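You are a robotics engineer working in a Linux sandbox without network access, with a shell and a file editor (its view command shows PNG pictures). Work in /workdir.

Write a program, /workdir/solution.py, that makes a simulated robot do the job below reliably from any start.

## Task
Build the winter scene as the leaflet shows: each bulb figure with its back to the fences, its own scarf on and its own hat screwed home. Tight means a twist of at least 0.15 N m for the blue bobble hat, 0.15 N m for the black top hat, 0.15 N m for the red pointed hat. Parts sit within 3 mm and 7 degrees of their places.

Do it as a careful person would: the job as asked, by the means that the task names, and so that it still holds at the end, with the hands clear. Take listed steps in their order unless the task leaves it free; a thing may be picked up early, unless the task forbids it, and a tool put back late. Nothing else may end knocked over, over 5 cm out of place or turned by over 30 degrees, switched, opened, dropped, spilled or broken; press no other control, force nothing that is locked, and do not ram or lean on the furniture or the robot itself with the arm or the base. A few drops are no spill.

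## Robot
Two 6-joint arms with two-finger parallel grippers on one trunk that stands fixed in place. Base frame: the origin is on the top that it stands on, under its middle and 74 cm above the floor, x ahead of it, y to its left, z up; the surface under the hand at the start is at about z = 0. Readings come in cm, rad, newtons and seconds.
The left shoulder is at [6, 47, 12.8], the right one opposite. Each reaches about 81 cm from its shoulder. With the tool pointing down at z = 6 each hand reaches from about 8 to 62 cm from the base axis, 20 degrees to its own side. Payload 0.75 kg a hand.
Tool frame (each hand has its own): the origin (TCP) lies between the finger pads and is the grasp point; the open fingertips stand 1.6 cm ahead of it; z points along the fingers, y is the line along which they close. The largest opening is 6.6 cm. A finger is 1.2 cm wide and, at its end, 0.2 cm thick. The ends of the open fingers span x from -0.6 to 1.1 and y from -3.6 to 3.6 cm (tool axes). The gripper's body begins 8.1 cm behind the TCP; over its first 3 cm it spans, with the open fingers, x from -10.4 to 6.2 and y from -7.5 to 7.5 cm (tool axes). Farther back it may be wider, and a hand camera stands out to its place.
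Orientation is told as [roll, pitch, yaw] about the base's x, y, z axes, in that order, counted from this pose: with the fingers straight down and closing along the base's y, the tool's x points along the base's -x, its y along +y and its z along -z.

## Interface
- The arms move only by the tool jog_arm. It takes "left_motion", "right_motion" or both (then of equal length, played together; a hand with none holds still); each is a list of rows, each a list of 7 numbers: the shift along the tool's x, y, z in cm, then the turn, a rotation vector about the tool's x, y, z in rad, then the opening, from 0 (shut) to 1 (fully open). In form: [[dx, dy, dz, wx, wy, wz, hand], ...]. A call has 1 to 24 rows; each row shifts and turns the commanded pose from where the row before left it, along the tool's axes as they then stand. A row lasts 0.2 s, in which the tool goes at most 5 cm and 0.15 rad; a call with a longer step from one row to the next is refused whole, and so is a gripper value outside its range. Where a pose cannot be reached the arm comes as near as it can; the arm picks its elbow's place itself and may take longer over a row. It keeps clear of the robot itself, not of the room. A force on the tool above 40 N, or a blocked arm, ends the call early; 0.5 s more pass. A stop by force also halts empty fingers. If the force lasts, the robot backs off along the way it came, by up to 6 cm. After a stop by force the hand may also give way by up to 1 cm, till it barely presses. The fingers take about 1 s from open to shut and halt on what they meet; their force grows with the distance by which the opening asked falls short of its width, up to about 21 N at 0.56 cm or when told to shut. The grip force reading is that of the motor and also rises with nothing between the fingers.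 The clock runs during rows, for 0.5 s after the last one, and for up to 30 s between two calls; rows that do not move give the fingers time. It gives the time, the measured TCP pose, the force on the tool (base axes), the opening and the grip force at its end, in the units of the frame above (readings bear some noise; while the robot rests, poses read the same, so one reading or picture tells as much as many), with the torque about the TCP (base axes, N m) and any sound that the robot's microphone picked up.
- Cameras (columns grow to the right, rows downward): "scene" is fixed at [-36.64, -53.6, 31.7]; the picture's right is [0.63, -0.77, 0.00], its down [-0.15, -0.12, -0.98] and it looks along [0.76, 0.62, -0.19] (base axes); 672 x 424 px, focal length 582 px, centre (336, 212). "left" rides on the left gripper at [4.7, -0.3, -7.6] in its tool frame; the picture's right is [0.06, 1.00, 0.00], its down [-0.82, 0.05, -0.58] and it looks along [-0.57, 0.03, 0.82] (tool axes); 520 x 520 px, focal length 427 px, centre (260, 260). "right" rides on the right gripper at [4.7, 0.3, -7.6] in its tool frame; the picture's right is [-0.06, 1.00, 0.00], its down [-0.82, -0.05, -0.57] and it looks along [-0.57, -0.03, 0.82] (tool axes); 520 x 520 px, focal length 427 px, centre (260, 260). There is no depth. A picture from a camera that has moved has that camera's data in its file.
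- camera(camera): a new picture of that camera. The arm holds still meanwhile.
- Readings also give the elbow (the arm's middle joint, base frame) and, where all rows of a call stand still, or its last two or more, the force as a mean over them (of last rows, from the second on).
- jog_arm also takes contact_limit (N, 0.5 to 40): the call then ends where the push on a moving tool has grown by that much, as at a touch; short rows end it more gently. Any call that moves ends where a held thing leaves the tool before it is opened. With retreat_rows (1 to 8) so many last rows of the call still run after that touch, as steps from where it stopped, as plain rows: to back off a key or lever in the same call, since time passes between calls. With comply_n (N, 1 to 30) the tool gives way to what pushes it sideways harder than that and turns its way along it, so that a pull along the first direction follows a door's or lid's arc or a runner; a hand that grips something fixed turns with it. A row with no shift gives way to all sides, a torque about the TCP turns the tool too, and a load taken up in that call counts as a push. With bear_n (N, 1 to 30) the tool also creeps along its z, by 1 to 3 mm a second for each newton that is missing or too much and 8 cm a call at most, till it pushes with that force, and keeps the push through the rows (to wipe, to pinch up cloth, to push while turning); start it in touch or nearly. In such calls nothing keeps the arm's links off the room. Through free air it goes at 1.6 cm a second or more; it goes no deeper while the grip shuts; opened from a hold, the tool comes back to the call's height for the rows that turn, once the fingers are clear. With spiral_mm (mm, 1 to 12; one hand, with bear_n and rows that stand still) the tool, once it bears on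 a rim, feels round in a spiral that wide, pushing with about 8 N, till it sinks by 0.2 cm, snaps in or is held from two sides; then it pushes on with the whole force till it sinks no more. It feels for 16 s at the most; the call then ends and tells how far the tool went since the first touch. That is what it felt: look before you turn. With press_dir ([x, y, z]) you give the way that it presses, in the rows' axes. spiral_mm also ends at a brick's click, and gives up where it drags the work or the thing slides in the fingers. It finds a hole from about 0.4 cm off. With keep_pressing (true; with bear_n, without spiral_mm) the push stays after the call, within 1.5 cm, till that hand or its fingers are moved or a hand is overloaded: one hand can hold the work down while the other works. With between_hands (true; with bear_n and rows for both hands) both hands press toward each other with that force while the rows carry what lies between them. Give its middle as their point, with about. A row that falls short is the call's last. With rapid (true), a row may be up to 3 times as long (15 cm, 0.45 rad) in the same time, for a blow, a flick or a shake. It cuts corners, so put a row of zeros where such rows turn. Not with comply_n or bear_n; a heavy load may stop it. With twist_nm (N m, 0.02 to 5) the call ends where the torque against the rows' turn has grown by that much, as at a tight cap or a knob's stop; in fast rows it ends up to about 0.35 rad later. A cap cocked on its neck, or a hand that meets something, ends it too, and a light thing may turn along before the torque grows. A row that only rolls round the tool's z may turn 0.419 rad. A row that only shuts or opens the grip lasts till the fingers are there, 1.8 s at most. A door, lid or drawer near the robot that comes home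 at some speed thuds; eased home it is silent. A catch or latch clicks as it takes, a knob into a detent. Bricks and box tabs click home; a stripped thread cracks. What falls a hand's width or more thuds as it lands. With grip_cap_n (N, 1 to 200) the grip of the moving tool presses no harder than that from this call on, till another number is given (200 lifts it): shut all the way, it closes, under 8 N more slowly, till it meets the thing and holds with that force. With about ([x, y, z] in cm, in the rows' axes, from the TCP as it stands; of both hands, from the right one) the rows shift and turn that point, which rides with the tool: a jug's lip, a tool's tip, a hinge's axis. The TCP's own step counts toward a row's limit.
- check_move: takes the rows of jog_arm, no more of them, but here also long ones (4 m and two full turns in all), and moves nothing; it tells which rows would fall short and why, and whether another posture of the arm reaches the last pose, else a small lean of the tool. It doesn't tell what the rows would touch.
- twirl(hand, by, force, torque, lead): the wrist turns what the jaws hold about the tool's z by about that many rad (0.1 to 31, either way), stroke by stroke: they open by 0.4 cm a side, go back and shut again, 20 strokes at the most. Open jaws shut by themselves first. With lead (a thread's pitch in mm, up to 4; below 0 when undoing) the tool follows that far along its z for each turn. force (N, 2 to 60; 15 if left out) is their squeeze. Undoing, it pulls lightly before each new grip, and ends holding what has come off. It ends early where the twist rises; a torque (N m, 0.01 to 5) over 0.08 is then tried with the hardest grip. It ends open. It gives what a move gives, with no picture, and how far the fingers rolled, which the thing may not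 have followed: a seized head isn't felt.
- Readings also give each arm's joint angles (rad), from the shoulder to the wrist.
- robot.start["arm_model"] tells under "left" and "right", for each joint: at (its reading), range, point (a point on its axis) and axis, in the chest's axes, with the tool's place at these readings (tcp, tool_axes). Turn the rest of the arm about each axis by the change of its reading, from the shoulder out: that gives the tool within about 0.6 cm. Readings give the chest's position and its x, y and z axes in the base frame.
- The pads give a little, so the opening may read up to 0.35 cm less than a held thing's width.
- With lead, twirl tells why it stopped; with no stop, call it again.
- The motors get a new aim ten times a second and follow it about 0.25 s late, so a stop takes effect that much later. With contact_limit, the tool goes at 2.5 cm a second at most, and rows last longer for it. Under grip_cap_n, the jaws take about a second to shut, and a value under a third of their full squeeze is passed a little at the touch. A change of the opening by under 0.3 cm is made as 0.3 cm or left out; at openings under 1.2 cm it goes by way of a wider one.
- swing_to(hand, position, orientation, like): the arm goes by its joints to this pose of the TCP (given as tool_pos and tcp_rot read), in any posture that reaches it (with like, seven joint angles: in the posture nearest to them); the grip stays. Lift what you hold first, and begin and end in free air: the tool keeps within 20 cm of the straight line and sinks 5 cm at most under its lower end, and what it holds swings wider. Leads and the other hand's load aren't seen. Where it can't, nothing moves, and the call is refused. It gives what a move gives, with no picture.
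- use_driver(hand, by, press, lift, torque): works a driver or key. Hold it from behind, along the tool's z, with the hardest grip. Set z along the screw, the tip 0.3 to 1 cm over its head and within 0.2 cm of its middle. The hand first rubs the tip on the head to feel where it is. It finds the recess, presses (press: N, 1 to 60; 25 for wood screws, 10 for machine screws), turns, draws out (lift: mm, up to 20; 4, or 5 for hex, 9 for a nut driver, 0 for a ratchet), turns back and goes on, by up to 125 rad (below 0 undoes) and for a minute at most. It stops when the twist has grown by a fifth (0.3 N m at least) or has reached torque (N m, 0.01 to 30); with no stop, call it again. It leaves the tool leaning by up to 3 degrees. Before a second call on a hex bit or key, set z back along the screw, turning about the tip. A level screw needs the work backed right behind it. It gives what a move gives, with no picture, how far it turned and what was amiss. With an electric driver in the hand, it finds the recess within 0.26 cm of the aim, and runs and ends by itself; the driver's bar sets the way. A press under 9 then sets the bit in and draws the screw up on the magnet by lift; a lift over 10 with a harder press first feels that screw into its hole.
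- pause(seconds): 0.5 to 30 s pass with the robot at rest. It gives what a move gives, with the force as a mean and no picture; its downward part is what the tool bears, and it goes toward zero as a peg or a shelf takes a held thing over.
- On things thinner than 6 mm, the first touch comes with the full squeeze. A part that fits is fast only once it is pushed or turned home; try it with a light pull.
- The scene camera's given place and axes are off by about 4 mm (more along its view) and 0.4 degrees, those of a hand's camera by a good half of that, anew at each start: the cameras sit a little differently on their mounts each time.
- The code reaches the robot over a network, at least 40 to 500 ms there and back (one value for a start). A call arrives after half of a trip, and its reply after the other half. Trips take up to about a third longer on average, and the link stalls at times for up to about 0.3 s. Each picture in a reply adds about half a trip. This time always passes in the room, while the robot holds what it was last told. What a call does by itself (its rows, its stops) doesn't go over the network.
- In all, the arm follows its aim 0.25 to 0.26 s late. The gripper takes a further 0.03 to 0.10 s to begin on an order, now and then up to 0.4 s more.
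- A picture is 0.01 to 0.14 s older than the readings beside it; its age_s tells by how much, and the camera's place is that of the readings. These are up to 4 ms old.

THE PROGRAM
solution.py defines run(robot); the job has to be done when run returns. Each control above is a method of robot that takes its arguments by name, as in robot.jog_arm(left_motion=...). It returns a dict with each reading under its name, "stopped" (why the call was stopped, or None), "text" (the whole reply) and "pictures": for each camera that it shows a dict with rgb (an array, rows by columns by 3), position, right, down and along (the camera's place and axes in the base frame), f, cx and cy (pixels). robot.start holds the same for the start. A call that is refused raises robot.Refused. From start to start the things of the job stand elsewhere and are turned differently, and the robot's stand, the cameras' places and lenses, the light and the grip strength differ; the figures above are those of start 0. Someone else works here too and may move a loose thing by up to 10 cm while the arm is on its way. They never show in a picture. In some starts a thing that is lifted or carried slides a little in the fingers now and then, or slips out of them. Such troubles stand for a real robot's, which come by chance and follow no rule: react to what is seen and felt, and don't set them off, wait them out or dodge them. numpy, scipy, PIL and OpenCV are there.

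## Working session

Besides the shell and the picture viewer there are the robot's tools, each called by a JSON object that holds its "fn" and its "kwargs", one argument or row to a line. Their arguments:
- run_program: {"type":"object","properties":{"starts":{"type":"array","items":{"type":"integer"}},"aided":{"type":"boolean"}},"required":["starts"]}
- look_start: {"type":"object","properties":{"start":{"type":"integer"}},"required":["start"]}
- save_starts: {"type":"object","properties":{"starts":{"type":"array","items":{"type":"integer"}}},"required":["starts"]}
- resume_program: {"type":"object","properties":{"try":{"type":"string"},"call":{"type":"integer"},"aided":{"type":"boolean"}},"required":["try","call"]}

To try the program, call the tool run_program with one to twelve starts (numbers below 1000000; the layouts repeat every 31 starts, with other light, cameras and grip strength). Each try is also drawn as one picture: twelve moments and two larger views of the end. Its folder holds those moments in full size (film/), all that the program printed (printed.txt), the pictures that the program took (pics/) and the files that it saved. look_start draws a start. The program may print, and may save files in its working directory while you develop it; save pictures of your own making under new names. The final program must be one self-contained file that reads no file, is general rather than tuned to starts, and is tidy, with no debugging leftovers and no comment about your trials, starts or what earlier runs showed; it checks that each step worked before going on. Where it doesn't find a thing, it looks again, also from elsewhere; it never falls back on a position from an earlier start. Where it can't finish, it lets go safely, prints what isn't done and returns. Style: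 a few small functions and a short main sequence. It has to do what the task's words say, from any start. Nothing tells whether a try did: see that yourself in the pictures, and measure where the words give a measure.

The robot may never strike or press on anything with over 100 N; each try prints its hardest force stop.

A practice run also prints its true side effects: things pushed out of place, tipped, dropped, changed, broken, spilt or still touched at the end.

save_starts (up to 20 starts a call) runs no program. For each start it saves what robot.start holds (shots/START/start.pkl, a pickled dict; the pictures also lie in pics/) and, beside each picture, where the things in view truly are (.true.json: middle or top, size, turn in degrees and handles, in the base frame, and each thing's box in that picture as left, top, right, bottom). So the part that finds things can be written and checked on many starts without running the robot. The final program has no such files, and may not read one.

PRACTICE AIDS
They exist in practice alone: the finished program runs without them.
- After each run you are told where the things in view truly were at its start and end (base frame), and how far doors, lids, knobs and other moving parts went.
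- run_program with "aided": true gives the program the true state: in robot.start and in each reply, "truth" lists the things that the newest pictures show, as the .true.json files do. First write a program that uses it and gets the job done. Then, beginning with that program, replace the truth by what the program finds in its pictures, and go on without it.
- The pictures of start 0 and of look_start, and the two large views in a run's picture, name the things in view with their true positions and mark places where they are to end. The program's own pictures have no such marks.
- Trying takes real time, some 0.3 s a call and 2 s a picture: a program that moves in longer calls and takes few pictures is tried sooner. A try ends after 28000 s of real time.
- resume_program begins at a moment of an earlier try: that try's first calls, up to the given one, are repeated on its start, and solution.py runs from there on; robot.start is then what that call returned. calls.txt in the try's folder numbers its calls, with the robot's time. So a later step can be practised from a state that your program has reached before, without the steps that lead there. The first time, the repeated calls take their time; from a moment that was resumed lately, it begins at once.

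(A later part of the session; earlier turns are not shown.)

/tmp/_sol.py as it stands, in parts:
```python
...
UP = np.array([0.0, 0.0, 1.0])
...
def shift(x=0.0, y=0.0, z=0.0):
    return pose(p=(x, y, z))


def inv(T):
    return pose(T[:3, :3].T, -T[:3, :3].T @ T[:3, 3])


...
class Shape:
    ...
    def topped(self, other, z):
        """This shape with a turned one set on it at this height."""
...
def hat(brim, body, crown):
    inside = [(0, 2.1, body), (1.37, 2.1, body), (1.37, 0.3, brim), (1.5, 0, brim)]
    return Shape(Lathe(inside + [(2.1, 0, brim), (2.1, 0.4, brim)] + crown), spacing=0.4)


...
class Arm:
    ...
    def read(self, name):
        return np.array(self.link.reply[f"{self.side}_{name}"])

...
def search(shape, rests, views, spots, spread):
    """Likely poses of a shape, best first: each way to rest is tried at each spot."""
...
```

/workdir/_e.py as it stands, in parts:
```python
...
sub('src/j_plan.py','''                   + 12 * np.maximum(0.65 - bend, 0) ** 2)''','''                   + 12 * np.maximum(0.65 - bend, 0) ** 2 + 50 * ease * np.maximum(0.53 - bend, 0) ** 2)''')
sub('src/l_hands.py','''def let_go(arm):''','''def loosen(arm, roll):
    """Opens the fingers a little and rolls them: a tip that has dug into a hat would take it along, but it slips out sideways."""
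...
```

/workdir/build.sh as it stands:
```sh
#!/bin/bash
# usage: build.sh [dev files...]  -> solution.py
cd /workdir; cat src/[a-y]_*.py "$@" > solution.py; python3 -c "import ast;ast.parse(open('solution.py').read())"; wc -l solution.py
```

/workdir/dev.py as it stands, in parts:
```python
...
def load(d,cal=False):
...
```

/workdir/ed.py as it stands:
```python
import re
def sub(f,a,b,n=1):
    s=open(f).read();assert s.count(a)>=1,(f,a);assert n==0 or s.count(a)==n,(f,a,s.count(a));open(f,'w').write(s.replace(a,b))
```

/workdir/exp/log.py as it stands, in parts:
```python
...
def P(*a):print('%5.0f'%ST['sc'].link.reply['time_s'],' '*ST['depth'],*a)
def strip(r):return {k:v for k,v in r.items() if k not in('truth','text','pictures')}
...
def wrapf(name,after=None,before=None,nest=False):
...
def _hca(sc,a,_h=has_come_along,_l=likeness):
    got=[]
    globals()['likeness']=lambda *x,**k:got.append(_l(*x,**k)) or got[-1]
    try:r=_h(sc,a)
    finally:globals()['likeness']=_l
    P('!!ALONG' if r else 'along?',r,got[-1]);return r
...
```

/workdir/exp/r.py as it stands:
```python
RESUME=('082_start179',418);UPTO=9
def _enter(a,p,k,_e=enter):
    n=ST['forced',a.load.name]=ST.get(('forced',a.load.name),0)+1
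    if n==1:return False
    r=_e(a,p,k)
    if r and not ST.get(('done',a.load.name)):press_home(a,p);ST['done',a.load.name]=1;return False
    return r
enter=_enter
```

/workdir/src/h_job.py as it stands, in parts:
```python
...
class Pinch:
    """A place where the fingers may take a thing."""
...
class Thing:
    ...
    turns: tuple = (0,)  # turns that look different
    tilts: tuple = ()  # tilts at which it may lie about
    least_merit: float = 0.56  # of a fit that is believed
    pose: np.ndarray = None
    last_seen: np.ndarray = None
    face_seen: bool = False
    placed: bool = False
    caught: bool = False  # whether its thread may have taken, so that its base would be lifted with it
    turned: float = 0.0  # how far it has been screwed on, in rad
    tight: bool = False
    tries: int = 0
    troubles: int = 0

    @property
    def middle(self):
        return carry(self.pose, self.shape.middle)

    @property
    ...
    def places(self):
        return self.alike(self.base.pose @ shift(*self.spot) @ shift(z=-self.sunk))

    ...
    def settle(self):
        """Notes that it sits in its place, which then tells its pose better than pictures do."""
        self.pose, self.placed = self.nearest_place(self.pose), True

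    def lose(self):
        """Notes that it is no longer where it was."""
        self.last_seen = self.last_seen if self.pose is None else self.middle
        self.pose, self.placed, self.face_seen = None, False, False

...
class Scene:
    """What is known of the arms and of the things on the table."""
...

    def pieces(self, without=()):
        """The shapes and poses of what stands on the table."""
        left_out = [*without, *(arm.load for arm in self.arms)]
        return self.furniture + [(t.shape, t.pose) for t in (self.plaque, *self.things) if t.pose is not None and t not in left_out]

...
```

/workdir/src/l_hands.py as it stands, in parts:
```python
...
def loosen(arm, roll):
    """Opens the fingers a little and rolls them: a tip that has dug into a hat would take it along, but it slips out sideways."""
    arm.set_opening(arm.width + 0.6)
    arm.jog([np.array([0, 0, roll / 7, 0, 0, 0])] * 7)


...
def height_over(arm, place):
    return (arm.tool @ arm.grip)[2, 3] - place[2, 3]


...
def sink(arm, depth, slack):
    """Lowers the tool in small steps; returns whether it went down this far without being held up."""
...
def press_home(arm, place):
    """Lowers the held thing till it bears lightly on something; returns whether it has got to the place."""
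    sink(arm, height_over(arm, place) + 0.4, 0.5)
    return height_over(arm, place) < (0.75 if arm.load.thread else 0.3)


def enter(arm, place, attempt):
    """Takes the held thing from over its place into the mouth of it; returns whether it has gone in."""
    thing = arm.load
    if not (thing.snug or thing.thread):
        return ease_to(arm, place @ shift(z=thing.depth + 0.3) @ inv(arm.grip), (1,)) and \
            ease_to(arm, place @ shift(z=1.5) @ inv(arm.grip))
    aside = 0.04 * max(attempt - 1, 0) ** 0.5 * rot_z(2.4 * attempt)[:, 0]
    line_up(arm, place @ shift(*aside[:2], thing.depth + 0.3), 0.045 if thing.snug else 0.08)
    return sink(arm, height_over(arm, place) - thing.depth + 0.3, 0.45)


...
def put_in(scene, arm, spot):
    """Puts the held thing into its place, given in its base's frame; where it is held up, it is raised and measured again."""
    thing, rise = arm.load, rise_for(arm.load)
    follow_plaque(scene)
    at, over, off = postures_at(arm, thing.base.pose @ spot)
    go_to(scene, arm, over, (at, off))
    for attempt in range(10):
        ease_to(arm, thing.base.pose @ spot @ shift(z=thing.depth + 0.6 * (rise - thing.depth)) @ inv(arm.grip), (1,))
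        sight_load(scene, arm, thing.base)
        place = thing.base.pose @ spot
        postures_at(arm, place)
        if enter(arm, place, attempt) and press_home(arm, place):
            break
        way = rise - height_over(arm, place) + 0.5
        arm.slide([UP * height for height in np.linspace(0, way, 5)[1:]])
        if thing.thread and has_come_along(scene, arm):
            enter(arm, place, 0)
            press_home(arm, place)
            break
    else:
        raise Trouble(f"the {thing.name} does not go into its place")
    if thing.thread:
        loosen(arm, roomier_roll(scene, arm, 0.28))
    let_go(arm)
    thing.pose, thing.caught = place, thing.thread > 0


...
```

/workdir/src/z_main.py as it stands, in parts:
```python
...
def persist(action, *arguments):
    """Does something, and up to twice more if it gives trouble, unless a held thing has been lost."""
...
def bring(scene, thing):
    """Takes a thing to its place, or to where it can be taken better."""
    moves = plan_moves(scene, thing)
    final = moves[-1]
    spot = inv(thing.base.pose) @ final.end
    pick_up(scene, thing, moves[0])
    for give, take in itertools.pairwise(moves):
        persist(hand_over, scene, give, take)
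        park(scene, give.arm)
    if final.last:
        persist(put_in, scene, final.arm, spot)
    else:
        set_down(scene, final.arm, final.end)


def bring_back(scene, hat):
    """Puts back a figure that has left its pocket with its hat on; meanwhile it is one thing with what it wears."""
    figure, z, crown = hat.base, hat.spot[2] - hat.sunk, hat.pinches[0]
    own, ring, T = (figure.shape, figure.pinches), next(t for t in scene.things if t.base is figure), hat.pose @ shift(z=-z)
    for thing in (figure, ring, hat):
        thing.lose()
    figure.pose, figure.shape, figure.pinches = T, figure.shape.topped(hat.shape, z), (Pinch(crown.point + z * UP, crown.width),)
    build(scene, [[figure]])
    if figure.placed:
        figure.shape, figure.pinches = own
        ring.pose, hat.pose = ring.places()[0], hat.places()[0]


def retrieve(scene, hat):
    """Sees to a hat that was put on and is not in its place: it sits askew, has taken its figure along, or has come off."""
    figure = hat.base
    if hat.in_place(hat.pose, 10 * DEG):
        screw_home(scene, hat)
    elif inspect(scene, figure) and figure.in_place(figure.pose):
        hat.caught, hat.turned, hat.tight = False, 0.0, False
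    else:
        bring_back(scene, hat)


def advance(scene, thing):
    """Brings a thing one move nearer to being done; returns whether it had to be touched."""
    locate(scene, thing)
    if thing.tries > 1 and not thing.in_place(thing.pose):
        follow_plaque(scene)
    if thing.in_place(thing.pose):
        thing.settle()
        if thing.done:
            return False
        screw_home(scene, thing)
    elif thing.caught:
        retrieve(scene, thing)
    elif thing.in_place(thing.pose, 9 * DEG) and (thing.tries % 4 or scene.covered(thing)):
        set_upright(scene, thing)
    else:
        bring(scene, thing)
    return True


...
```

```bash
cd /workdir; cat exp/log.py; cat rep.sh ctx.sh; cat src/b_shapes.py | head -120
```

```text
import pickle,sys,os,time,traceback,functools
LOG=[];ST=dict(sc=None,depth=0,truth={},G=np.eye(4),tag='',t0=time.time())
KEY={'purple scarf':'purple','bobble hat':'bobble','pointed hat':'pointed'}
def key_of(th):return KEY.get(th.name,th.name.replace('left ','').replace('right ',''))
def P(*a):print('%5.0f'%ST['sc'].link.reply['time_s'],' '*ST['depth'],*a)
def strip(r):return {k:v for k,v in r.items() if k not in('truth','text','pictures')}
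def rel(A,B):
    d=inv(A)@B;return 'd%s t%.1f y%.1f'%((d[:3,3]).round(2),lean(d)/DEG,heading(d)/DEG)
def note_truth(T):
    for t in T or []:
        if 'yaw' not in t:continue
        L=ST['truth'].setdefault(t['name'],[]);two='tree' in t['name'] or 'fence' in t['name']
        old=min(L,key=lambda o:length(np.array(o['centre'])-t['centre']),default=None)
        if two:
            same=[u for u in T if u['name']==t['name']]
            if len({tuple(u['centre']) for u in same})>1:L[:]=list({tuple(u['centre']):u for u in same}.values());continue
            if old is not None and length(np.array(old['centre'])-t['centre'])<.5:L.remove(old)
            L.append(t);L[:]=L[-4:];continue
        if old is not None:
            d=length(np.array(old['centre'])-t['centre']);cur=ST.get('cur')
            if (d>.35 or abs(old['tilt']-t['tilt'])>6) and not(cur and key_of(cur) in t['name']):P('!!MOVED',t['name'],old['centre'],old['yaw'],old['tilt'],'->',t['centre'],t['yaw'],t['tilt'])
            L.remove(old)
        L.append(t)
def truth(th,T):
    ts=[t for t in ST.get('now') or [] if key_of(th) in t['name']]
    if not ts or T is None:return 'T?'
    m=carry(T,th.shape.middle);t=min(ts,key=lambda t:length(carry(ST['G'],t['centre'])-m))
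    s='Terr%s tilt %.0f/%d'%((m-carry(ST['G'],t['centre'])).round(2),lean(T)/DEG,t['tilt'])
    if len(th.turns)>1 and t['tilt']<20:s+=' yaw%.0f'%wrap((heading(T)-heading(ST['G']))/DEG-t['yaw'],360 if th.shape.marks else 180)
    return s
def _picture(s,a,_pic=Scene.picture):
    ST['calls']+=1;r=s.link.robot.camera(camera=a.side);a.picture=lambda:View(a,r['pictures'][a.side]);v=_pic(s,a)
    rec=dict(tag=ST['tag'],side=a.side,pic={k:x for k,x in r['pictures'][a.side].items() if k!='rgb'},png=cv2.imencode('.png',v.rgb)[1],truth=r.get('truth'),read=strip(s.link.reply),t=r.get('time_s'),
        things={t.name:(t.pose,t.placed) for t in(s.plaque,*s.things)},loads={b.side:(b.load.name,b.grip) for b in s.arms if b.load})
    v.n=ST['n']=ST.get('n',-1)+1
    with open('log.pkl','ab') as f:pickle.dump(rec,f)
    if r.get('truth'):ST['now']=r['truth']
    note_truth(r.get('truth'));return v
Scene.picture=_picture
def _call(s,control,_c=Link.call,**k):
    ST['calls']+=1;r=_c(s,control,**k);extra=[l for l in r['text'].split('\n') if any(w in l.lower() for w in('sound','heard','thud','click','crack','reach'))and 'joints allow' not in l]
    if (r['stopped'] and 'torque grew' not in r['stopped']) or extra:P('!!',(r['stopped'] or '').replace('the commanded pose is now the measured one','')[:100],[e.split('can:')[-1] for e in extra],[(a.q,a.tool[:3,3].round(),a.read('force')) for a in ST['sc'].arms if a.side+'_motion' in k],ST['tag'])
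    return r
Link.call=_call
def wrapf(name,after=None,before=None,nest=False):
    f=globals()[name]
    @functools.wraps(f)
    def g(*a,**k):
        m=before(*a,**k) if before else None
        ST['depth']+=nest;old=ST['tag'];ST['tag']=name if nest else old
        try:r=f(*a,**k)
        finally:ST['depth']-=nest;ST['tag']=old
        if after:after(r,m,*a,**k)
        return r
    globals()[name]=g
def fs(f):return 'm%.2f(l%.2f s%.2f n%d)%s'%(f.merit,f.likeness,f.support,f.count,' face' if f.face_seen else '')
def vs(V):return [v.n for v in V] if len(V)<9 else len(V)
def a_cal(r,m,sc):
    t=ST['truth'].get('pale blue plaque')
    if t:ST['G']=sc.plaque.pose@inv(pose(rot_z(t[0]['yaw']*DEG),[*t[0]['centre'][:2],0]))
    P('cal',len(r),'miss %.1f'%ST['miss'],sc.plaque.pose[:2,3],round(heading(sc.plaque.pose)/DEG,1),'G',ST['G'][:2,3])
def a_survey(r,m,sc):
    c={a.side:a.errors for a in sc.arms};c.update({a.side+'_col':a.table_colour for a in sc.arms});c['plaque']=sc.plaque.pose;c['furniture']=[T for _,T in sc.furniture];c['G']=ST['G'];c['room']=sc.ground.room
    c['things']={t.name:(t.pose,t.face_seen) for t in sc.things};pickle.dump(c,open('cal.pkl','wb'))
def alltruth():ST['now']=[t for L in ST['truth'].values() for t in L]
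wrapf('calibrate',lambda r,m,*a:ST.update(miss=r[1].max(initial=0)) or (r[1].max(initial=0)>10 and P('calmiss',r[1].round(0))))
wrapf('calibrate_arms',a_cal,nest=True);wrapf('survey',a_survey,nest=True)
wrapf('find',lambda r,m,th,V,*a:(alltruth(),P('find',th.name,vs(V),fs(r),truth(th,r.pose))))
wrapf('find_near',lambda r,m,th,V,o:(alltruth(),P('near',th.name if ST['tag']=='review' else '',vs(V),fs(r),truth(th,r.pose),('| '+rel(th.nearest_place(r.pose),r.pose)) if th.base.placed and length(th.places()[0][:3,3]-r.pose[:3,3])<2 else '')))
wrapf('last_look',lambda r,m,sc,a,th:P('last',ST['n'],fs(r),(th.middle-m).round(2),truth(th,th.pose)),lambda sc,a,th:th.middle)
import resource
def b_adv(sc,th):
    ST['cur']=th;P('==',th.name,th.tries,'cpu%.0f real%.0f mem%d call%d'%(time.process_time(),time.time()-ST['t0'],resource.getrusage(0).ru_maxrss/1024,ST['calls']))
    A=('errors','sag','way','aim','opening','table_colour','booked')
    with open('states.pkl','ab') as f:pickle.dump(dict(call=ST['calls'],thing=th.name,G=ST['G'],truth=ST['truth'],arms=[{k:getattr(a,k) for k in A} for a in sc.arms],room=sc.ground.room,furniture=[T for _,T in sc.furniture],
        things=[{k:getattr(t,k) for k in('pose','last_seen','face_seen','placed','turned','tight','caught','tries','troubles')} for t in(sc.plaque,*sc.things)]),f)
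ST['calls']=0
wrapf('advance',before=b_adv,nest=True)
wrapf('plan_moves',lambda M,m,sc,th:P('plan',*['%s p%.0f @%s %s'%(x.arm.side,180-lean(x.grip)/DEG,carry(inv(x.grip),PAD*UP).round(1),'in' if x.last else x.end[:3,3].round()) for x in M]))
wrapf('grasp',lambda r,m,sc,a,th,s,g,*x:P('grasp',a.side,a.width,step_between(r,g)[3:].round(2)))
def a_ease(r,m,a,T,*x):
    ST['ease_n']=ST.get('ease_n',0)+1;ST.setdefault('ease_miss',[]).append(str(step_between(a.tool,T)[3:].round(2)))
    if not r or length(step_between(a.tool,T)[3:])>.45:P('ease',r,step_between(a.tool,T)[3:].round(2))
wrapf('ease_to',a_ease)
wrapf('edge_to',lambda r,m,a,T:ST['calls']>m[0] and P('edge',ST['calls']-m[0],m[1][3:].round(2),'%.1f'%(length(m[1][:3])/DEG),'->',step_between(a.tool,T)[3:].round(2),'%.1f'%(length(step_between(a.tool,T)[:3])/DEG),'lead',a.lead),lambda a,T:(ST['calls'],step_between(a.tool,T)))
def a_load(r,m,a,V,*x):
    th=a.load;s='';b=th.base;ts=[t for t in ST.get('now') or [] if key_of(th) in t['name']];tb=ST['truth'].get(next((k for k in ST['truth'] if key_of(b) in k),None))
    if ts and tb and b.pose is not None:
        m=carry(r.pose,th.shape.middle);t=min(ts,key=lambda t:length(carry(ST['G'],t['centre'])-m));B=pose(rot_z(tb[0]['yaw']*DEG),tb[0]['centre'])@shift(*-b.shape.middle)
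        s='Tmm%s tilt %.0f/%d'%((10*(carry(inv(b.pose),m)-carry(inv(B),t['centre']))).round(1),lean(r.pose)/DEG,t['tilt'])
        if len(th.turns)>1:s+=' yaw%.0f'%wrap((heading(r.pose)-heading(b.pose))/DEG-t['yaw']+tb[0]['yaw'],180)
    P('load',vs(V),'s%.2f n%d'%(r.support,r.count),rel(a.tool@a.grip,r.pose),s)
wrapf('fit_load',a_load)
def _fo(shape,*a,_f=fit_outline,**k):
    r=_f(shape,*a,**k)
    if ST.get('first'):ST['first']=0;ST['base']=r
    return r
fit_outline=_fo
def b_lined(sc,b,*a):ST['first']=1;return b.pose
wrapf('lined_up',lambda r,m,sc,b,*a:P('base','s%.2f n%d'%(ST['base'].support,ST['base'].count),rel(m,b.pose)),b_lined)
wrapf('sight_plaque',lambda r,m,v,*a:ST['tag']!='calibrate_arms' and (r is None or r.support<.8 or r.count<50) and P('plaque',v.n,r and fs(r)))
wrapf('follow_plaque',lambda r,m,sc:length(sc.plaque.pose-m).max()>1e-9 and P('plaque moved',rel(m,sc.plaque.pose),truth(sc.plaque,sc.plaque.pose)),lambda sc:sc.plaque.pose)
wrapf('better_plaque_pose',lambda r,m,sc:P('slack %.3f'%plaque_slack(sc,sc.plaque.pose),r is not None and ('-> %.3f'%plaque_slack(sc,r),rel(sc.plaque.pose,r))))
wrapf('line_up',lambda r,m,a,g,w:P('lineup %.0fs'%(a.link.reply['time_s']-m),rel(g,a.tool@a.grip)),lambda a,g,w:a.link.reply['time_s'])
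wrapf('enter',lambda r,m,a,p,k:not r and P('BLOCKED',rel(p,a.tool@a.grip)))
wrapf('press_home',lambda r,m,a,p:P('home' if r else 'NOT HOME',rel(p,a.tool@a.grip),a.read('force'),a.width))
def a_stroke(r,m,a,h,g,ang,tw):
    if r or abs(ang)<1 or ang<0:P('turned %.2f of %.2f -> %.1f'%(h.turned-m,ang,h.turned),a.side,r,ST['strokes'][-2:])
wrapf('stroke',a_stroke,lambda a,h,*x:h.turned);ST['strokes']=[]
def _jog(s,steps,_j=Arm.jog,**k):
    b=s.tool;lead=s.aim[:3,3]-s.read_pose()[:3,3];sg=s.motors.tool(s.q+s.sag)[:3,3]-s.read_pose()[:3,3];r=_j(s,steps,**k)
    if 'twist_nm' in k:P('stroke',s.side,'lead',lead,'sag %.2f'%sg[2],'moved',s.tool[:3,3]-b[:3,3],'bend %.2f'%s.q[2],r)
    if 'twist_nm' in k:ST['strokes'].append('%s w%.2f tq%.2f'%('' if r else '!',s.width,s.read('ft_torque')[2]))
    return r
Arm.jog=_jog
wrapf('review',nest=True,before=lambda sc:P('review'));wrapf('put_away',before=lambda sc,a:P('put_away'));wrapf('hand_over',before=lambda *a:P('hand_over'));wrapf('retrieve',before=lambda *a:P('retrieve'));wrapf('bring_back',before=lambda *a:P('bring_back'));wrapf('set_upright',before=lambda *a:P('set_upright'));wrapf('set_down',before=lambda *a:P('set_down'))
wrapf('look_at',lambda r,m,sc,p,*a:not r and P('NO VIEW',np.atleast_2d(p).mean(0)))
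def verdict(sc):
    T=ST['truth'];pl=T.get('pale blue plaque')
    if not pl:return
    B=inv(pose(rot_z(pl[0]['yaw']*DEG),[*pl[0]['centre'][:2],0]));out=[]
    for th in sc.things:
        S=shift(*th.spot) if th.snug else shift(*th.base.spot)@shift(*th.spot)@shift(z=-th.thread);goal=carry(S,th.shape.middle)
        ts=[t for k,L in T.items() if key_of(th) in k for t in L]
        if not ts:out.append(th.name+' ?');continue
        t=min(ts,key=lambda t:length(carry(B,t['centre'])-goal));e=carry(B,t['centre'])-goal;y=wrap(t['yaw']-pl[0]['yaw'],360 if th.shape.marks else 180)*(len(th.turns)>1)
        P('final',th.name,e.round(2),'tilt',t['tilt'],'yaw',y)
        if length(e)>.3 or t['tilt']>6 or abs(y)>6:out.append('%s %.2f t%d y%d'%(th.name,length(e),t['tilt'],y))
    P('VERDICT',out or 'OK','cpu%.0f real%.0f'%(time.process_time(),time.time()-ST['t0']))
_run=run
def _init(s,robot,_i=Scene.__init__):_i(s,robot);ST['sc']=s
Scene.__init__=_init
def run(robot):
    sys.stdout=open('out.txt','w',buffering=1);np.set_printoptions(precision=2,suppress=True,linewidth=170,floatmode='maxprec')
    pickle.dump(dict(robot.start),open('start.pkl','wb'))
    try:resumed(robot,*RESUME) if 'RESUME' in globals() else _run(robot)
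    except Exception:print(traceback.format_exc())
    verdict(ST['sc'])

def resumed(robot,name,call):
    d='/workdir/runs/'+name;f=open(d+'/states.pkl','rb')
    while True:
        S=pickle.load(f)
        if S['call']==call:break
    class R:
        start=pickle.load(open(d+'/start.pkl','rb'))
        def __getattr__(s,k):return getattr(robot,k)
    pickle.dump(R.start,open('start.pkl','wb'));open('cal.pkl','wb').write(open(d+'/cal.pkl','rb').read())
    sc=Scene(R());ST.update(G=S['G'],truth=S['truth'],calls=call);sc.link.call('pause',seconds=.5)
    for a,x in zip(sc.arms,S['arms']):a.__dict__.update(x);a.assume(x['errors'])
    for t,x in zip((sc.plaque,*sc.things),S['things']):t.__dict__.update(x)
    F=S['furniture'];sc.furniture=list(zip((FIGURE_BOARD,HAT_BOARD,LEAFLET,WALLS),[*F[:3],shift(*(F[0]+F[1])[:3,3]/2)]));sc.ground=Ground.__new__(Ground);sc.ground.room=S['room']
    if 'patch' in globals():patch(sc)
    build(sc,[[t for t in s if 'UPTO' not in globals() or sc.things.index(t)<UPTO] for s in sc.steps]);free_hands(sc)

def _setop(s,width,_o=Arm.set_opening,**k):
    _o(s,width,**k)
    if width==0:
        ST['shut']=(s.width,float(s.read('grip_force')),s.link.reply['stopped'],s.read('force'))
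        if abs(s.width-ST['want'])>.45:ST['sc'].picture(s);ST['shut']+=(ST['n'],)
Arm.set_opening=_setop
def _take(arm,thing,start,grip,*a,_t=take_hold):
    ST['shut']=None;ST['ease_n']=0;ST['ease_miss']=[];ST['want']=thing.width_in(grip)
    try:return _t(arm,thing,start,grip,*a)
    except Trouble:P('MISSED',ST['shut'],'want',thing.width_in(grip));raise
take_hold=_take
def _jog2(s,steps,_j=Arm.jog,**k):
    r=_j(s,steps,**k)
    if globals().get('TRACE') and not s.load:
        c=sys._getframe(1);names=[]
        while c and len(names)<3:
            if not c.f_code.co_name.startswith('_') and c.f_code.co_name!='g':names.append(c.f_code.co_name)
            c=c.f_back
        P('   jog',len(steps),'/'.join(names),'aim',s.aim[:3,3],'read',s.read_pose()[:3,3],'w',s.width,'F',s.read('force'),(s.link.reply['stopped'] or '')[:30])
    return r
Arm.jog=_jog2
def _hca(sc,a,_h=has_come_along,_l=likeness):
    got=[]
    globals()['likeness']=lambda *x,**k:got.append(_l(*x,**k)) or got[-1]
    try:r=_h(sc,a)
    finally:globals()['likeness']=_l
    P('!!ALONG' if r else 'along?',r,got[-1]);return r
has_come_along=_hca
wrapf('roomier_roll',lambda r,m,sc,a,x:P('roll',r,'room %.1f'%gap_between(a.pieces(a.q+[0,0,0,0,0,a.chain.sign*r])[:1],sc.around(a.load))))
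#!/bin/bash
for d in runs/$1_start*; do echo "--- $d blocked:$(grep -c BLOCKED $d/out.txt)"; grep -E 'Trying|Stopped|VERDICT|!!|NOT HOME|NO VIEW|retrieve|bring_back|set_upright|Not done|Traceback|Error' $d/out.txt | grep -v "MOVED pale" | uniq | cut -c1-${2:-200} | head -${3:-12}; done
#!/bin/bash
# ctx.sh run pattern before [after] [nth]
grep -v "MOVED craft\|MOVED wooden" runs/$1/out.txt | awk -v p="$2" -v b=$3 -v a=${4:-0} -v n=${5:-1} '{L[NR]=$0} $0~p&&++c==n{m=NR} END{for(i=m-b;i<=m+a;i++)if(i in L)print substr(L[i],1,165)}' | sed 's/  */ /g'


# ---------------------------------------------------------------- shapes

# Each paint beside the table's colour: least and most log lightness, log red / green, log blue / green, their spread.
PAINTS = {
    "table": (-0.65, 0.22, 0.0, 0.0, 0.02), "plaque": (0.1, 0.8, -0.035, 0.04, 0.02), "wood": (-0.4, 0.45, 0.2, -0.35, 0.05),
    "white": (-0.25, 0.8, 0.06, -0.04, 0.03), "black": (-2.4, -0.85, 0.12, -0.2, 0.17), "stick": (-1.1, 0.0, 0.17, -0.29, 0.05),
    "brown": (-1.5, 0.0, 0.33, -0.68, 0.08), "skin": (-0.6, 0.25, 0.29, -0.28, 0.05), "leaf": (-1.9, -0.6, -0.75, -0.85, 0.16),
    "green": (-1.7, -0.4, -0.85, -1.0, 0.2), "red": (-1.6, -0.1, 1.2, -0.4, 0.16), "blue": (-1.1, 0.0, -0.7, 0.56, 0.12),
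    "purple": (-1.4, 0.0, 0.54, 0.72, 0.14), "yellow": (-0.9, 0.2, 0.24, -1.45, 0.12)}
PAINT = {name: k for k, name in enumerate([*PAINTS, "mirror", "bright"])}
SIDES = np.array([(rot_z(2.4 * k) @ rot_y(np.arccos(1 - (k + 0.5) / 75)))[:, 2] for k in range(150)])


def thinned(points, spacing):
    """Indices of points that lie about a spacing apart."""
    cells = np.floor(points / spacing + 0.37).astype(int) @ [1, 1009, 1009 ** 2]
    return np.unique(cells, return_index=True)[1]


class Lathe:
    """A turned solid. Its profile runs counterclockwise as (radius, z, paint of the stretch that follows)."""
    CELL = 0.04

    def __init__(self, profile, x=0.0):
        self.origin = np.array([x, 0.0, 0.0])
        corners = np.array([p[:2] for p in profile], float)
        rows = []
        for a, b, (*_, paint) in zip(corners, corners[1:], profile):
            normal = unit(np.array([b[1] - a[1], a[0] - b[0]]))
            for t in np.linspace(0, 1, 2 + int(length(b - a) / 0.25)):
                rows.append([*(a + (b - a) * t), *normal, PAINT[paint]])
        r, z, nr, nz, paint = np.array(rows).T[..., None]
        turn = np.linspace(0, 2 * np.pi, 49)
        self.points = np.stack([r * np.cos(turn), r * np.sin(turn), z + 0 * turn], -1) + self.origin
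        self.normals = np.stack([nr * np.cos(turn), nr * np.sin(turn), nz + 0 * turn], -1)
        self.paints = (paint + 0 * turn).astype(int)
        self.low = np.array([-corners[:, 0].max(), corners[:, 1].min()]) - 2
        mask = np.zeros(((corners.max(0) + 2 - self.low) / self.CELL).astype(int)[::-1], np.uint8)
        cv2.fillPoly(mask, [np.round((corners * [s, 1] - self.low) / self.CELL).astype(int) for s in (1, -1)], 1)
        outside, inside = (cv2.distanceTransform(m, cv2.DIST_L2, 0) for m in (1 - mask, mask))
        self.field = (outside - inside) * self.CELL

    def skin(self):
        return self.points.reshape(-1, 3), self.normals.reshape(-1, 3), self.paints.ravel()

    def distance(self, points):
        p = points - self.origin
        cell = (np.stack([np.hypot(p[..., 0], p[..., 1]), p[..., 2]], -1) - self.low) / self.CELL
        held = np.clip(cell, 0, np.array(self.field.shape[::-1]) - 1)
        k = np.round(held).astype(int)
        return self.field[k[..., 1], k[..., 0]] + 0.7 * length(cell - held) * self.CELL

    def outline(self, eye):
        facing = ((eye - self.points) * self.normals).sum(-1)
        found = []
        for a, b in ((np.s_[:-1], np.s_[1:]), (np.s_[:, :-1], np.s_[:, 1:])):
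            turns = facing[a] * facing[b] < 0
            t = (facing[a][turns] / (facing[a][turns] - facing[b][turns]))[:, None]
            mix = [v[a][turns] * (1 - t) + v[b][turns] * t for v in (self.points, self.normals)]
            found.append((mix[0], unit(mix[1]), np.where(facing[a] > 0, self.paints[a], self.paints[b])[turns]))
        return [np.concatenate(column) for column in zip(*found)]


class Block:
    """A convex solid with flat faces. Where its creases show, they count as outline too."""

    def __init__(self, corners, paint="black", creases=False):
        self.creases = creases
        self.hull = hull = ConvexHull(corners)
        self.paint, self.planes = PAINT[paint], np.unique(hull.equations.round(6), axis=0)
        points, sides = [], []
        for face, (triangle, neighbours) in enumerate(zip(hull.simplices, hull.neighbors)):
            for k, other in enumerate(neighbours):
                pair = hull.equations[[face, other], :3]
                if other > face and pair[0] @ pair[1] < 0.999:
                    a, b = hull.points[np.delete(triangle, k)]
                    count = 1 + int(length(b - a) / 0.3)
                    points += [a + (b - a) * (i + 0.5) / count for i in range(count)]
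                    sides += [pair] * count
        self.edges, self.sides = np.array(points), np.array(sides)

    def skin(self):
        points, normals = [], []
        for triangle, plane in zip(self.hull.points[self.hull.simplices], self.hull.equations):
            count = 2 + int(length(triangle - triangle[[1, 2, 0]]).max() / 0.5)
            mix = grid(*[np.linspace(0, 1, count)] * 2)
            mix = mix[mix.sum(1) < 1.001]
            points.append(triangle[0] + mix @ (triangle[1:] - triangle[0]))
            normals.append(np.tile(plane[:3], (len(mix), 1)))
        points = np.concatenate(points)
        return points, np.concatenate(normals), np.full(len(points), self.paint)

    def distance(self, points):
        return (points @ self.planes[:, :3].T + self.planes[:, 3]).max(-1)

    def outline(self, eye):
        facing = ((eye - self.edges)[:, None] * self.sides).sum(-1)
        crease = (facing.min(1) > 0.2 * length(eye - self.edges)) & self.creases
        shown = (facing.prod(1) < 0) | crease
        normals = (facing[:, ::-1, None] * self.sides * [[1], [-1]]).sum(1) * np.sign(facing[:, 1:])
        return self.edges[shown], unit(normals[shown]), np.where(crease, PAINT["mirror"], self.paint)[shown]


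def box(x, y, z, paint="black", creases=False):
    """A block from its spans; a single number is a span of that much to either side."""
    return Block(grid(*[(-s, s) if np.isscalar(s) else s for s in (x, y, z)]), paint, creases)


class Shape:
    """A rigid thing made of lathes and blocks."""

    def __init__(self, *solids, spacing=0.5):
        self.solids, self.spacing, self.marks = solids, spacing, []
        points, normals, paints = map(np.concatenate, zip(*(s.skin() for s in solids)))
        bare = np.flatnonzero(self.distance(points + 0.1 * normals) > 0)
        keep = bare[thinned(points[bare] + 0.4 * normals[bare] * spacing, spacing)]
        self.points, self.normals, self.paints = points[keep], normals[keep], paints[keep]
        self.middle = (points.min(0) + points.max(0)) / 2
```

```bash
cd /workdir; python3 - <<'E'
import glob,re
for d in sorted(glob.glob('runs/0[678][0-9]_start*')):
    n=int(d[5:8])
    if n not in (68,73,74,82):continue
    cur=None
    try:L=open(d+'/out.txt').read().split('\n')
    except: continue
    for i,l in enumerate(L):
        m=re.search(r'== (.*?) (\d+) cpu',l)
        if m:cur=m.group(1)
        if cur and 'hat' in cur and ('BLOCKED' in l or 'NOT HOME' in l):print(d[5:],cur,l.strip()[:100])
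E
grep -h " home d" runs/082*/out.txt | wc -l
```

```text
068_start138 top hat 1339   NOT HOME d[-0.09  0.13  0.83] t0.4 y-0.2 [0.8 2.2 4.6] 3.37
068_start144 bobble hat 1168   BLOCKED d[-0.02  0.14  1.46] t0.4 y-0.1
073_start150 top hat 1622   NOT HOME d[ 0.02 -0.07  0.94] t0.8 y0.2 [ 3.1 10.7  2.5] 3.33
073_start154 pointed hat 1484   BLOCKED d[0.01 0.06 1.51] t0.1 y-0.1
074_start158 bobble hat 1175   BLOCKED d[ 0.06 -0.1   1.19] t0.2 y0.6
074_start169 top hat 1484   BLOCKED d[-0.02  0.03  1.32] t0.8 y0.0
074_start169 top hat 1516   NOT HOME d[-0.   -0.09  1.03] t0.2 y-0.0 [1.7 5.  2.8] 3.43
074_start170 top hat 1160   BLOCKED d[ 0.04 -0.12  1.3 ] t0.5 y-0.3
082_start176 pointed hat 1270   BLOCKED d[ 0.12 -0.05  1.74] t0.6 y0.3
082_start176 bobble hat 1660   BLOCKED d[0.02 0.01 1.29] t0.4 y0.1
082_start179 bobble hat 1046   BLOCKED d[0.15 0.02 1.13] t0.2 y-0.0
082_start181 bobble hat 821   BLOCKED d[ 0.06 -0.06  1.14] t0.2 y-0.5
163
```

```bash
cd /workdir; python3 - <<'E'
import glob,re
import numpy as np
H=[]
for d in sorted(glob.glob('runs/0[678][0-9]_start*')):
    n=int(d[5:8])
    if n not in (68,73,74,82):continue
    cur=None
    try:L=open(d+'/out.txt').read().split('\n')
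    except: continue
    for i,l in enumerate(L):
        m=re.search(r'== (.*?) (\d+) cpu',l)
        if m:cur=m.group(1)
        m=re.search(r' home d\[(.*?)\]',l)
        if cur and 'hat' in cur and m:H.append([float(x) for x in m.group(1).split()])
H=np.array(H);print(len(H));print(np.sort(H[:,2]))
E
sed -n 120,196p src/b_shapes.py; cat src/c_models.py | head -70
```

```text
136
[-0.21 -0.2  -0.2  -0.19 -0.15 -0.14 -0.14 -0.14 -0.12 -0.11 -0.11 -0.11
 -0.1  -0.1  -0.1  -0.1  -0.1  -0.09 -0.08 -0.08 -0.08 -0.08 -0.08 -0.08
 -0.08 -0.08 -0.07 -0.07 -0.07 -0.07 -0.07 -0.07 -0.07 -0.07 -0.06 -0.05
 -0.05 -0.04 -0.04 -0.04 -0.04 -0.04 -0.04 -0.03 -0.03 -0.03 -0.03 -0.03
 -0.02 -0.02 -0.02 -0.02 -0.02 -0.02 -0.02 -0.02 -0.02 -0.01 -0.01 -0.01
 -0.01 -0.01 -0.01  0.    0.    0.   -0.    0.01  0.01  0.01  0.01  0.01
  0.01  0.02  0.02  0.03  0.03  0.03  0.03  0.04  0.04  0.04  0.04  0.05
  0.05  0.05  0.05  0.05  0.05  0.05  0.06  0.06  0.06  0.06  0.06  0.08
  0.08  0.08  0.08  0.09  0.09  0.09  0.09  0.09  0.1   0.1   0.1   0.1
  0.1   0.1   0.11  0.14  0.14  0.14  0.15  0.15  0.16  0.17  0.18  0.19
  0.19  0.21  0.22  0.23  0.24  0.25  0.27  0.31  0.32  0.38  0.42  0.44
  0.47  0.59  0.64  0.71]
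        self.middle = (points.min(0) + points.max(0)) / 2
        self.radius, self.half = length(points - self.middle).max(), np.ptp(points, axis=0) / 2

    def distance(self, points):
        """About how far the points are from the surface, negative inside."""
        return np.min([s.distance(points) for s in self.solids], 0)

    def outline(self, eye):
        """Points on the outline as seen from the eye, normals across the line of sight, and paints."""
        points, normals, paints = map(np.concatenate, zip(*(s.outline(eye) for s in self.solids)))
        keep = thinned(points + 0.1 * normals, self.spacing / 2)
        return points[keep], normals[keep], paints[keep]

    def topped(self, other, z):
        """This shape with a turned one set on it at this height."""
        top = copy(other.solids[0])
        top.origin, top.points = top.origin + z * UP, top.points + z * UP
        both = Shape(*self.solids, top)
        both.paints = np.where(both.points[:, 2] < z, self.paints[KDTree(self.points).query(both.points)[1]], both.paints)
        both.marks = self.marks
        return both

    @cached_property
    def looks(self):
        """For each of the SIDES that it may be seen from: points that show, points just beside it, and their paints."""
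        random, gap, looks = np.random.default_rng(0), max(self.spacing, 0.6), []
        for side in SIDES:
            facing, depth = self.normals @ side, self.points @ side
            flat = self.points - np.outer(depth, side)
            tree = KDTree(flat)
            apart, near = tree.query(flat, 10)
            covered = ((apart < 0.7 * self.spacing) & (depth[near] > depth[:, None] + 2.5 * self.spacing)).any(1)
            shown = np.maximum(facing - 0.2, 0) * ~covered + 1e-9
            outward = gap * unit(self.normals - np.outer(facing, side))
            beside = (tree.query(flat + outward)[0] > 0.75 * gap) + 1e-9
            a, b = (random.choice(len(flat), 100, p=weights / weights.sum()) for weights in (shown, beside))
            looks.append(([self.points[a], self.points[b] + outward[b]], [self.paints[a], self.paints[b]]))
        return [np.array(column) for column in zip(*looks)]


class PlaqueShape(Shape):
    """The plaque; its outline is the rim of its top face and of its pockets and holes."""
    TOP = 1.8
    POCKETS = ((-9, -2.8), (0, -2.8), (9, -2.8))
    FENCE_HOLES = ((-7.7, 5), (-1.7, 5), (1.7, 5), (7.7, 5))
    TREE_HOLES = ((-12.5, 4), (12.5, 4))

    def __init__(self):
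        super().__init__(box(15, 7, (0, self.TOP), "plaque"), spacing=2)
        rims = [self.square((0, 0), (14.98, 6.98), 0.8, 1)] + [self.square(c, (1.44, 1.44), 0.3, -1) for c in self.POCKETS]
        around = np.array([rot_z(a)[:2, 0] for a in np.arange(10) * np.pi / 5])
        for holes, radius in ((self.FENCE_HOLES, 0.275), (self.TREE_HOLES, 0.405)):
            rims += [(c + radius * around, -around) for c in holes]
        points, outward = map(np.concatenate, zip(*rims))
        self.rim = np.c_[points, np.full(len(points), self.TOP)]
        self.outward = np.c_[outward, np.zeros(len(points))]
        self.outer = np.arange(len(points)) < len(rims[0][0])

    @staticmethod
    def square(centre, half, step, sign):
        points, normals = [], []
        for axis, side in itertools.product((0, 1), (-1, 1)):
            normal, along, span = side * np.eye(2)[axis], np.eye(2)[1 - axis], half[1 - axis] - 0.3
            for s in np.linspace(-span, span, int(2 * span / step)):
                points.append(centre + normal * half[axis] + along * s)
                normals.append(sign * normal)
        return np.array(points), np.array(normals)

    def outline(self, eye):
        rays = eye - self.rim
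        crisp = ~self.outer | ((rays * self.outward).sum(1) < 0)
        normals = unit(np.cross(rays, np.cross(self.outward, UP)))
        normals *= np.sign((normals * self.outward).sum(1, keepdims=True))
        return self.rim[crisp], normals[crisp], np.full(crisp.sum(), PAINT["bright"])


PLAQUE = PlaqueShape()


def finger(side):
    tip = grid((-0.12, 0.82), (0, 0.12), (1.6,))
    root = grid((-3.3, 2.4), (0.3, 2.6), (-4.3, -8))
    return Block(np.r_[tip, root] * [1, side, 1])


FINGERS = [Shape(finger(side), spacing=0.6) for side in (-1, 1)]
HAND = Shape(box(2.8, 7.5, (-10.3, -8)), box((2.8, 6.3), 1.4, (-10, -7.2)), box((-10.6, -2.8), 2.6, (-14, -9.3)),
             box(2.8, 3.2, (-23, -10.3)), spacing=1.2)
LIMB = Shape(Lathe([(0, -3, "black"), (3.8, -2, "black"), (3.8, 32, "black"), (0, 33.5, "black")]), spacing=3)
TRUNK = Shape(Lathe([(0, 0, "mirror"), (6, 0, "mirror"), (6, 12, "blue"), (3, 14, "blue"), (3, 40, "blue"), (0, 40, "blue")]),
              spacing=3)
ARM_BASE = Shape(Lathe([(r, z, "black") for r, z in ((0, 0), (11.5, 0), (11.5, 2), (7, 2), (7, 14), (0, 14))]),
                 box((-19, 0), 6, (0, 7)), spacing=3)


def hand_pieces(tool, width):
    """The hand's shapes with their poses."""
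    return [(HAND, tool)] + [(shape, tool @ shift(y=side * width / 2)) for shape, side in zip(FINGERS, (-1, 1))]


def arc(radius, z, first, last, paint, count=6):
    """A stretch of a ball's profile, between two latitudes in degrees."""
    return [(radius * np.cos(a), z + radius * np.sin(a), paint) for a in np.linspace(first, last, count) * DEG]


FACINGS = np.arange(-180, 180, 2) * DEG


def log_colour(paint):
    darkest, lightest, red, blue, _ = PAINTS[paint]
    return (darkest + lightest) / 2 + np.array([red, 0, blue]) - (red + blue) / 3


def bulb(body, waist, face, *patches):
    """A figure that faces its own -y; its patches of paint are (z, half height, half angle, paint).

    For each patch it has a mark: points all round the figure at that height, the half angle, and the change of colour.
    """
    ball = arc(3.0, 4.4, -60, -7, body, 7)[:-1] + [(2.98, 4.05, waist)] + arc(3.0, 4.4, 7.6, 28, body, 4)
    neck = [(2.18, 6.5, body), (1.92, 7.0, face), (1.52, 8.0, face), (1.33, 8.9, face)]
    cap = [(1.27, 9.3, "mirror"), (1.27, 11.1, "black"), (0.85, 11.38, "black"), (0, 11.48, "black")]
    shape = Shape(Lathe([(0, 1.4, "white"), (1.45, 1.4, "white")] + ball + neck + cap), box(1.35, 1.35, (0, 1.4), "brown", True))
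    heights, radii = np.array([(z, r) for r, z, _ in ball + neck + cap]).T
    around = np.arctan2(shape.points[:, 0], -shape.points[:, 1])
    for z, tall, wide, paint in patches:
        shape.paints[np.hypot((shape.points[:, 2] - z) / tall, around / (wide * DEG)) < 0.9] = PAINT[paint]
        levels = z + tall * np.array([-0.35, 0, 0.35])
        belt = np.stack(np.broadcast_arrays(*np.multiply.outer([np.sin(FACINGS), -np.cos(FACINGS)], np.interp(levels, heights, radii)),
                                            levels), -1)
        shape.marks.append((belt, wide * DEG, log_colour(paint) - log_colour(body if z < 7 else face)))
    return shape


def tree():
    profile = [(0, 0, "brown"), (0.3, 0, "brown"), (0.385, 0.1, "brown"), (0.385, 2.8, "leaf")]
    for r, z in ((1.97, 2.8), (1.97, 3.9), (1.1, 5), (1.55, 5), (1.55, 5.9), (0.75, 7.1), (1.17, 7.1), (1.15, 7.95), (0, 9.8)):
        profile.append((r, z, "leaf"))
    return Shape(Lathe(profile), spacing=0.4)


def fence():
    post = [(r, z, "stick") for r, z in ((0, 0), (0.15, 0), (0.235, 0.1), (0.235, 5.6), (0.15, 5.7), (0, 5.7))]
    picket = np.r_[grid((-0.5, 0.5), (-0.22, 0.22), (1.65, 5.7)), grid((0,), (-0.22, 0.22), (6.4,))]
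    rails = [box(3.9, y, z, "stick") for y in ((-0.4, -0.22), (0.22, 0.4)) for z in ((2.2, 3.1), (4.3, 5.2))]
    return Shape(*rails, *(Lathe(post, x) for x in (-3, 3)), *(Block(picket + [x, 0, 0], "stick") for x in (-1.6, 0, 1.6)),
                 spacing=0.4)
```

```bash
cd /workdir; cp -r src old/src_1600; python3 - <<'E'
from ed import sub
sub('src/h_job.py','''    turned: float = 0.0  # how far it has been screwed on, in rad
''','''    bare: tuple = None  # a figure's own shape and pinches, while it counts as one thing with its scarf and hat
    turned: float = 0.0  # how far it has been screwed on, in rad
''')
sub('src/h_job.py','''    def pieces(self, without=()):
        """The shapes and poses of what stands on the table."""''','''    def join(self, hat, T):
        """Notes that a hat has taken its figure out of the pocket, to this pose; the figure is now one thing with what it wears."""
        figure, z, crown = hat.base, hat.spot[2] - hat.sunk, hat.pinches[0]
        for thing in self.things:
            if figure in (thing, thing.base):
                thing.lose()
        hat.caught, figure.bare, figure.pose = True, (figure.shape, figure.pinches), T
        figure.shape, figure.pinches = figure.shape.topped(hat.shape, z), (Pinch(crown.point + z * UP, crown.width),)

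    def part(self, figure):
        """Notes that such a figure is back in its pocket, where its scarf and hat are things of their own again."""
        (figure.shape, figure.pinches), figure.bare = figure.bare, None
        for thing in self.things:
            if thing.base is figure:
                thing.pose = thing.places()[0]

    def pieces(self, without=()):
        """The shapes and poses of what stands on the table."""''')
sub('src/l_hands.py','''    return sink(arm, height_over(arm, place) - thing.depth + 0.3, 0.45)
''','''    sunk = sink(arm, height_over(arm, place) - thing.depth + 0.3, 0.45)
    return sunk or (thing.thread > 0 and height_over(arm, place) < thing.depth - 0.15)
''')
sub('src/l_hands.py','''            enter(arm, place, 0)
            press_home(arm, place)
            break
''','''            arm.load, arm.grip = thing.base, arm.grip @ inv(spot)
            scene.join(thing, arm.tool @ arm.grip)
            return
''')
sub('src/l_hands.py','''    """Puts the held thing into its place, given in its base's frame; where it is held up, it is raised and measured again."""
''','''    """Puts the held thing into its place, given in its base's frame; where it is held up, it is raised and measured again.

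    If a hat then takes its figure along, the hand is left holding that.
    """
''')
sub('src/l_hands.py','''    if thing.thread:
        loosen(''','''    if thing.thread or thing.bare:
        loosen(''')
sub('src/z_main.py','''        persist(put_in, scene, final.arm, spot)
''','''        persist(put_in, scene, final.arm, spot)
        if final.arm.load:
            persist(put_in, scene, final.arm, shift(*final.arm.load.spot))
''')
s=open('src/z_main.py').read()
a=s.index('def bring_back');b=s.index('def retrieve')
open('src/z_main.py','w').write(s[:a]+s[b:])
sub('src/z_main.py','''        bring_back(scene, hat)
''','''        scene.join(hat, hat.pose @ shift(z=hat.sunk - hat.spot[2]))
''')
sub('src/z_main.py','''        thing.settle()
        if thing.done:''','''        thing.settle()
        if thing.bare:
            scene.part(thing)
        if thing.done:''')
sub('exp/log.py',"wrapf('bring_back',before=lambda *a:P('bring_back'));","")
sub('exp/log.py',"def _hca(","def _join(s,h,T,_j=Scene.join):P('!!JOIN bring_back',h.name);_j(s,h,T)\nScene.join=_join\ndef _hca(")
E
sed -i 's/UPTO=9/UPTO=7/' exp/r.py; grep -n "== " runs/082_start179/out.txt | head -30 | cut -c1-80; ./build.sh src/z_main.py exp/log.py exp/r.py
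```

```text
17:  281  == penguin 1 cpu59 real434 mem417 call102
28:  394  == penguin 2 cpu66 real544 mem417 call149
31:  408  == snowman 1 cpu67 real555 mem417 call155
40:  511  == snowman 2 cpu72 real645 mem417 call202
42:  524  == elf 1 cpu73 real655 mem417 call208
56:  642  == elf 2 cpu80 real761 mem417 call265
58:  652  == yellow scarf 1 cpu81 real767 mem417 call270
66:  734  == yellow scarf 2 cpu84 real843 mem417 call312
68:  745  == red scarf 1 cpu85 real851 mem417 call317
76:  834  == red scarf 2 cpu89 real914 mem417 call362
78:  844  == purple scarf 1 cpu89 real922 mem417 call366
87:  934  == purple scarf 2 cpu94 real983 mem417 call411
90:  956  == bobble hat 1 cpu96 real998 mem417 call418
121: 1208  == yellow scarf 3 cpu111 real1185 mem417 call522
139: 1454  == penguin 3 cpu129 real1336 mem417 call618
152: 1691  == penguin 4 cpu147 real1480 mem417 call705
166: 1929  == penguin 5 cpu161 real1643 mem417 call808
182: 2152  == purple scarf 3 cpu183 real1780 mem417 call893
184: 2164  == yellow scarf 4 cpu184 real1786 mem417 call897
199: 2268  == penguin 6 cpu193 real1948 mem417 call934
206: 2294  == yellow scarf 5 cpu199 real1968 mem417 call943
219: 2378  == penguin 7 cpu208 real2010 mem417 call971
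226: 2404  == purple scarf 4 cpu214 real2026 mem417 call980
228: 2420  == yellow scarf 6 cpu215 real2033 mem417 call985
243: 2524  == penguin 8 cpu223 real2172 mem417 call1022
250: 2550  == yellow scarf 7 cpu229 real2187 mem417 call1031
265: 2660  == penguin 9 cpu237 real2318 mem417 call1068
272: 2686  == yellow scarf 8 cpu244 real2334 mem417 call1077
285: 2770  == penguin 10 cpu252 real2372 mem417 call1105
2563 solution.py
```

```bash
cd /workdir; cat > exp/r.py <<'E'
RESUME=('082_start179',418);UPTO=9
def _enter(a,p,k,_e=enter):
    r=_e(a,p,k)
    if r and a.load.thread and not ST.get(('done',a.load.name)):press_home(a,p);ST['done',a.load.name]=1;return False
    return r
enter=_enter
E
./build.sh src/z_main.py exp/log.py exp/r.py
```

```text
2561 solution.py
```

{"fn": "resume_program", "kwargs": {
  "try": "082_start179",
  "call": 418,
  "aided": true
}}

```text
start 179: the program ran to its end; ended at 3128 s after 914 calls; force stops 0; side effects: none; picture: runs/089_start179/film.png
truly, at the start (base frame, cm): pale blue plaque middle [28.3, 4.7, 0.9], turned -168.0 degrees; penguin bulb middle [44.0, 37.5, 6.6], turned -90.0 degrees; yellow scarf ring middle [31.9, -31.4, 2.0], turned 95.0 degrees; snowman bulb middle [44.0, 30.0, 6.6], turned 0.0 degrees; red scarf ring middle [30.6, -15.8, 2.0], turned 95.0 degrees; elf bulb middle [44.1, 45.0, 6.6], turned -90.0 degrees; purple scarf ring middle [31.3, -23.6, 2.0], turned 95.0 degrees; wooden fir tree middle [39.9, 44.5, 2.6], turned -123.0 degrees; craft stick fence middle [28.0, 43.5, 4.0], turned -90.0 degrees; wooden fir tree middle [36.6, 34.2, 5.7], turned 68.0 degrees; craft stick fence middle [28.0, 31.5, 4.0], turned -90.0 degrees; blue bobble hat middle [39.6, -22.3, 3.1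], turned -10.0 degrees; black top hat middle [38.6, -29.5, 2.5], turned 86.0 degrees; red pointed hat middle [46.8, -16.8, 2.2], turned -34.0 degrees; hat board middle [37.2, -23.1, 0.8], turned -85.0 degrees; figure board middle [37.0, 37.5, 1.2], turned -90.0 degrees
truly, at the end (base frame, cm): pale blue plaque middle [30.7, 4.0, 0.9], turned -165.0 degrees; penguin bulb middle [38.7, 9.0, 6.5], turned -168.0 degrees; yellow scarf ring middle [38.7, 9.0, 7.4], turned 91.0 degrees; snowman bulb middle [30.1, 6.7, 6.5], turned -167.0 degrees; red scarf ring middle [30.1, 6.7, 7.4], turned 93.0 degrees; elf bulb middle [21.3, 4.5, 6.5], turned -168.0 degrees; purple scarf ring middle [21.2, 4.4, 7.4], turned -85.0 degrees; wooden fir tree middle [36.6, 34.2, 5.7], turned 68.0 degrees; craft stick fence middle [28.0, 31.5, 4.0], turned -90.0 degrees; blue bobble hat middle [38.7, 9.0, 12.4], turned 108.0 degrees; black top hat middle [30.1, 6.7, 11.8], turned 22.0 degrees; red pointed hat middle [21.3, 4.5, 13.2], turned -162.0 degrees; yellow t-shirt middle [43.2, -46.9, 3.1], its own corners (two of the hem, then the upper outer ends) [[44.3, -50.1, 0.9], [45.0, -47.5, 0.1], [51.8, -41.1, 0.1], [33.2, -49.6, 0.2]], the middle of its top edge [41.5, -42.5, 0.2], 21% lying open; figure board middle [37.0, 37.5, 1.2], turned -90.0 degrees; red tea towel middle [39.2, 63.5, 1.7], its own corners [[39.8, 54.3, 0.8], [22.1, 60.2, 0.9], [58.8, 64.6, 0.1], [38.8, 54.5, 0.1]], 37% lying open; hat board middle [37.2, -23.1, 0.8], turned -85.0 degrees
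```

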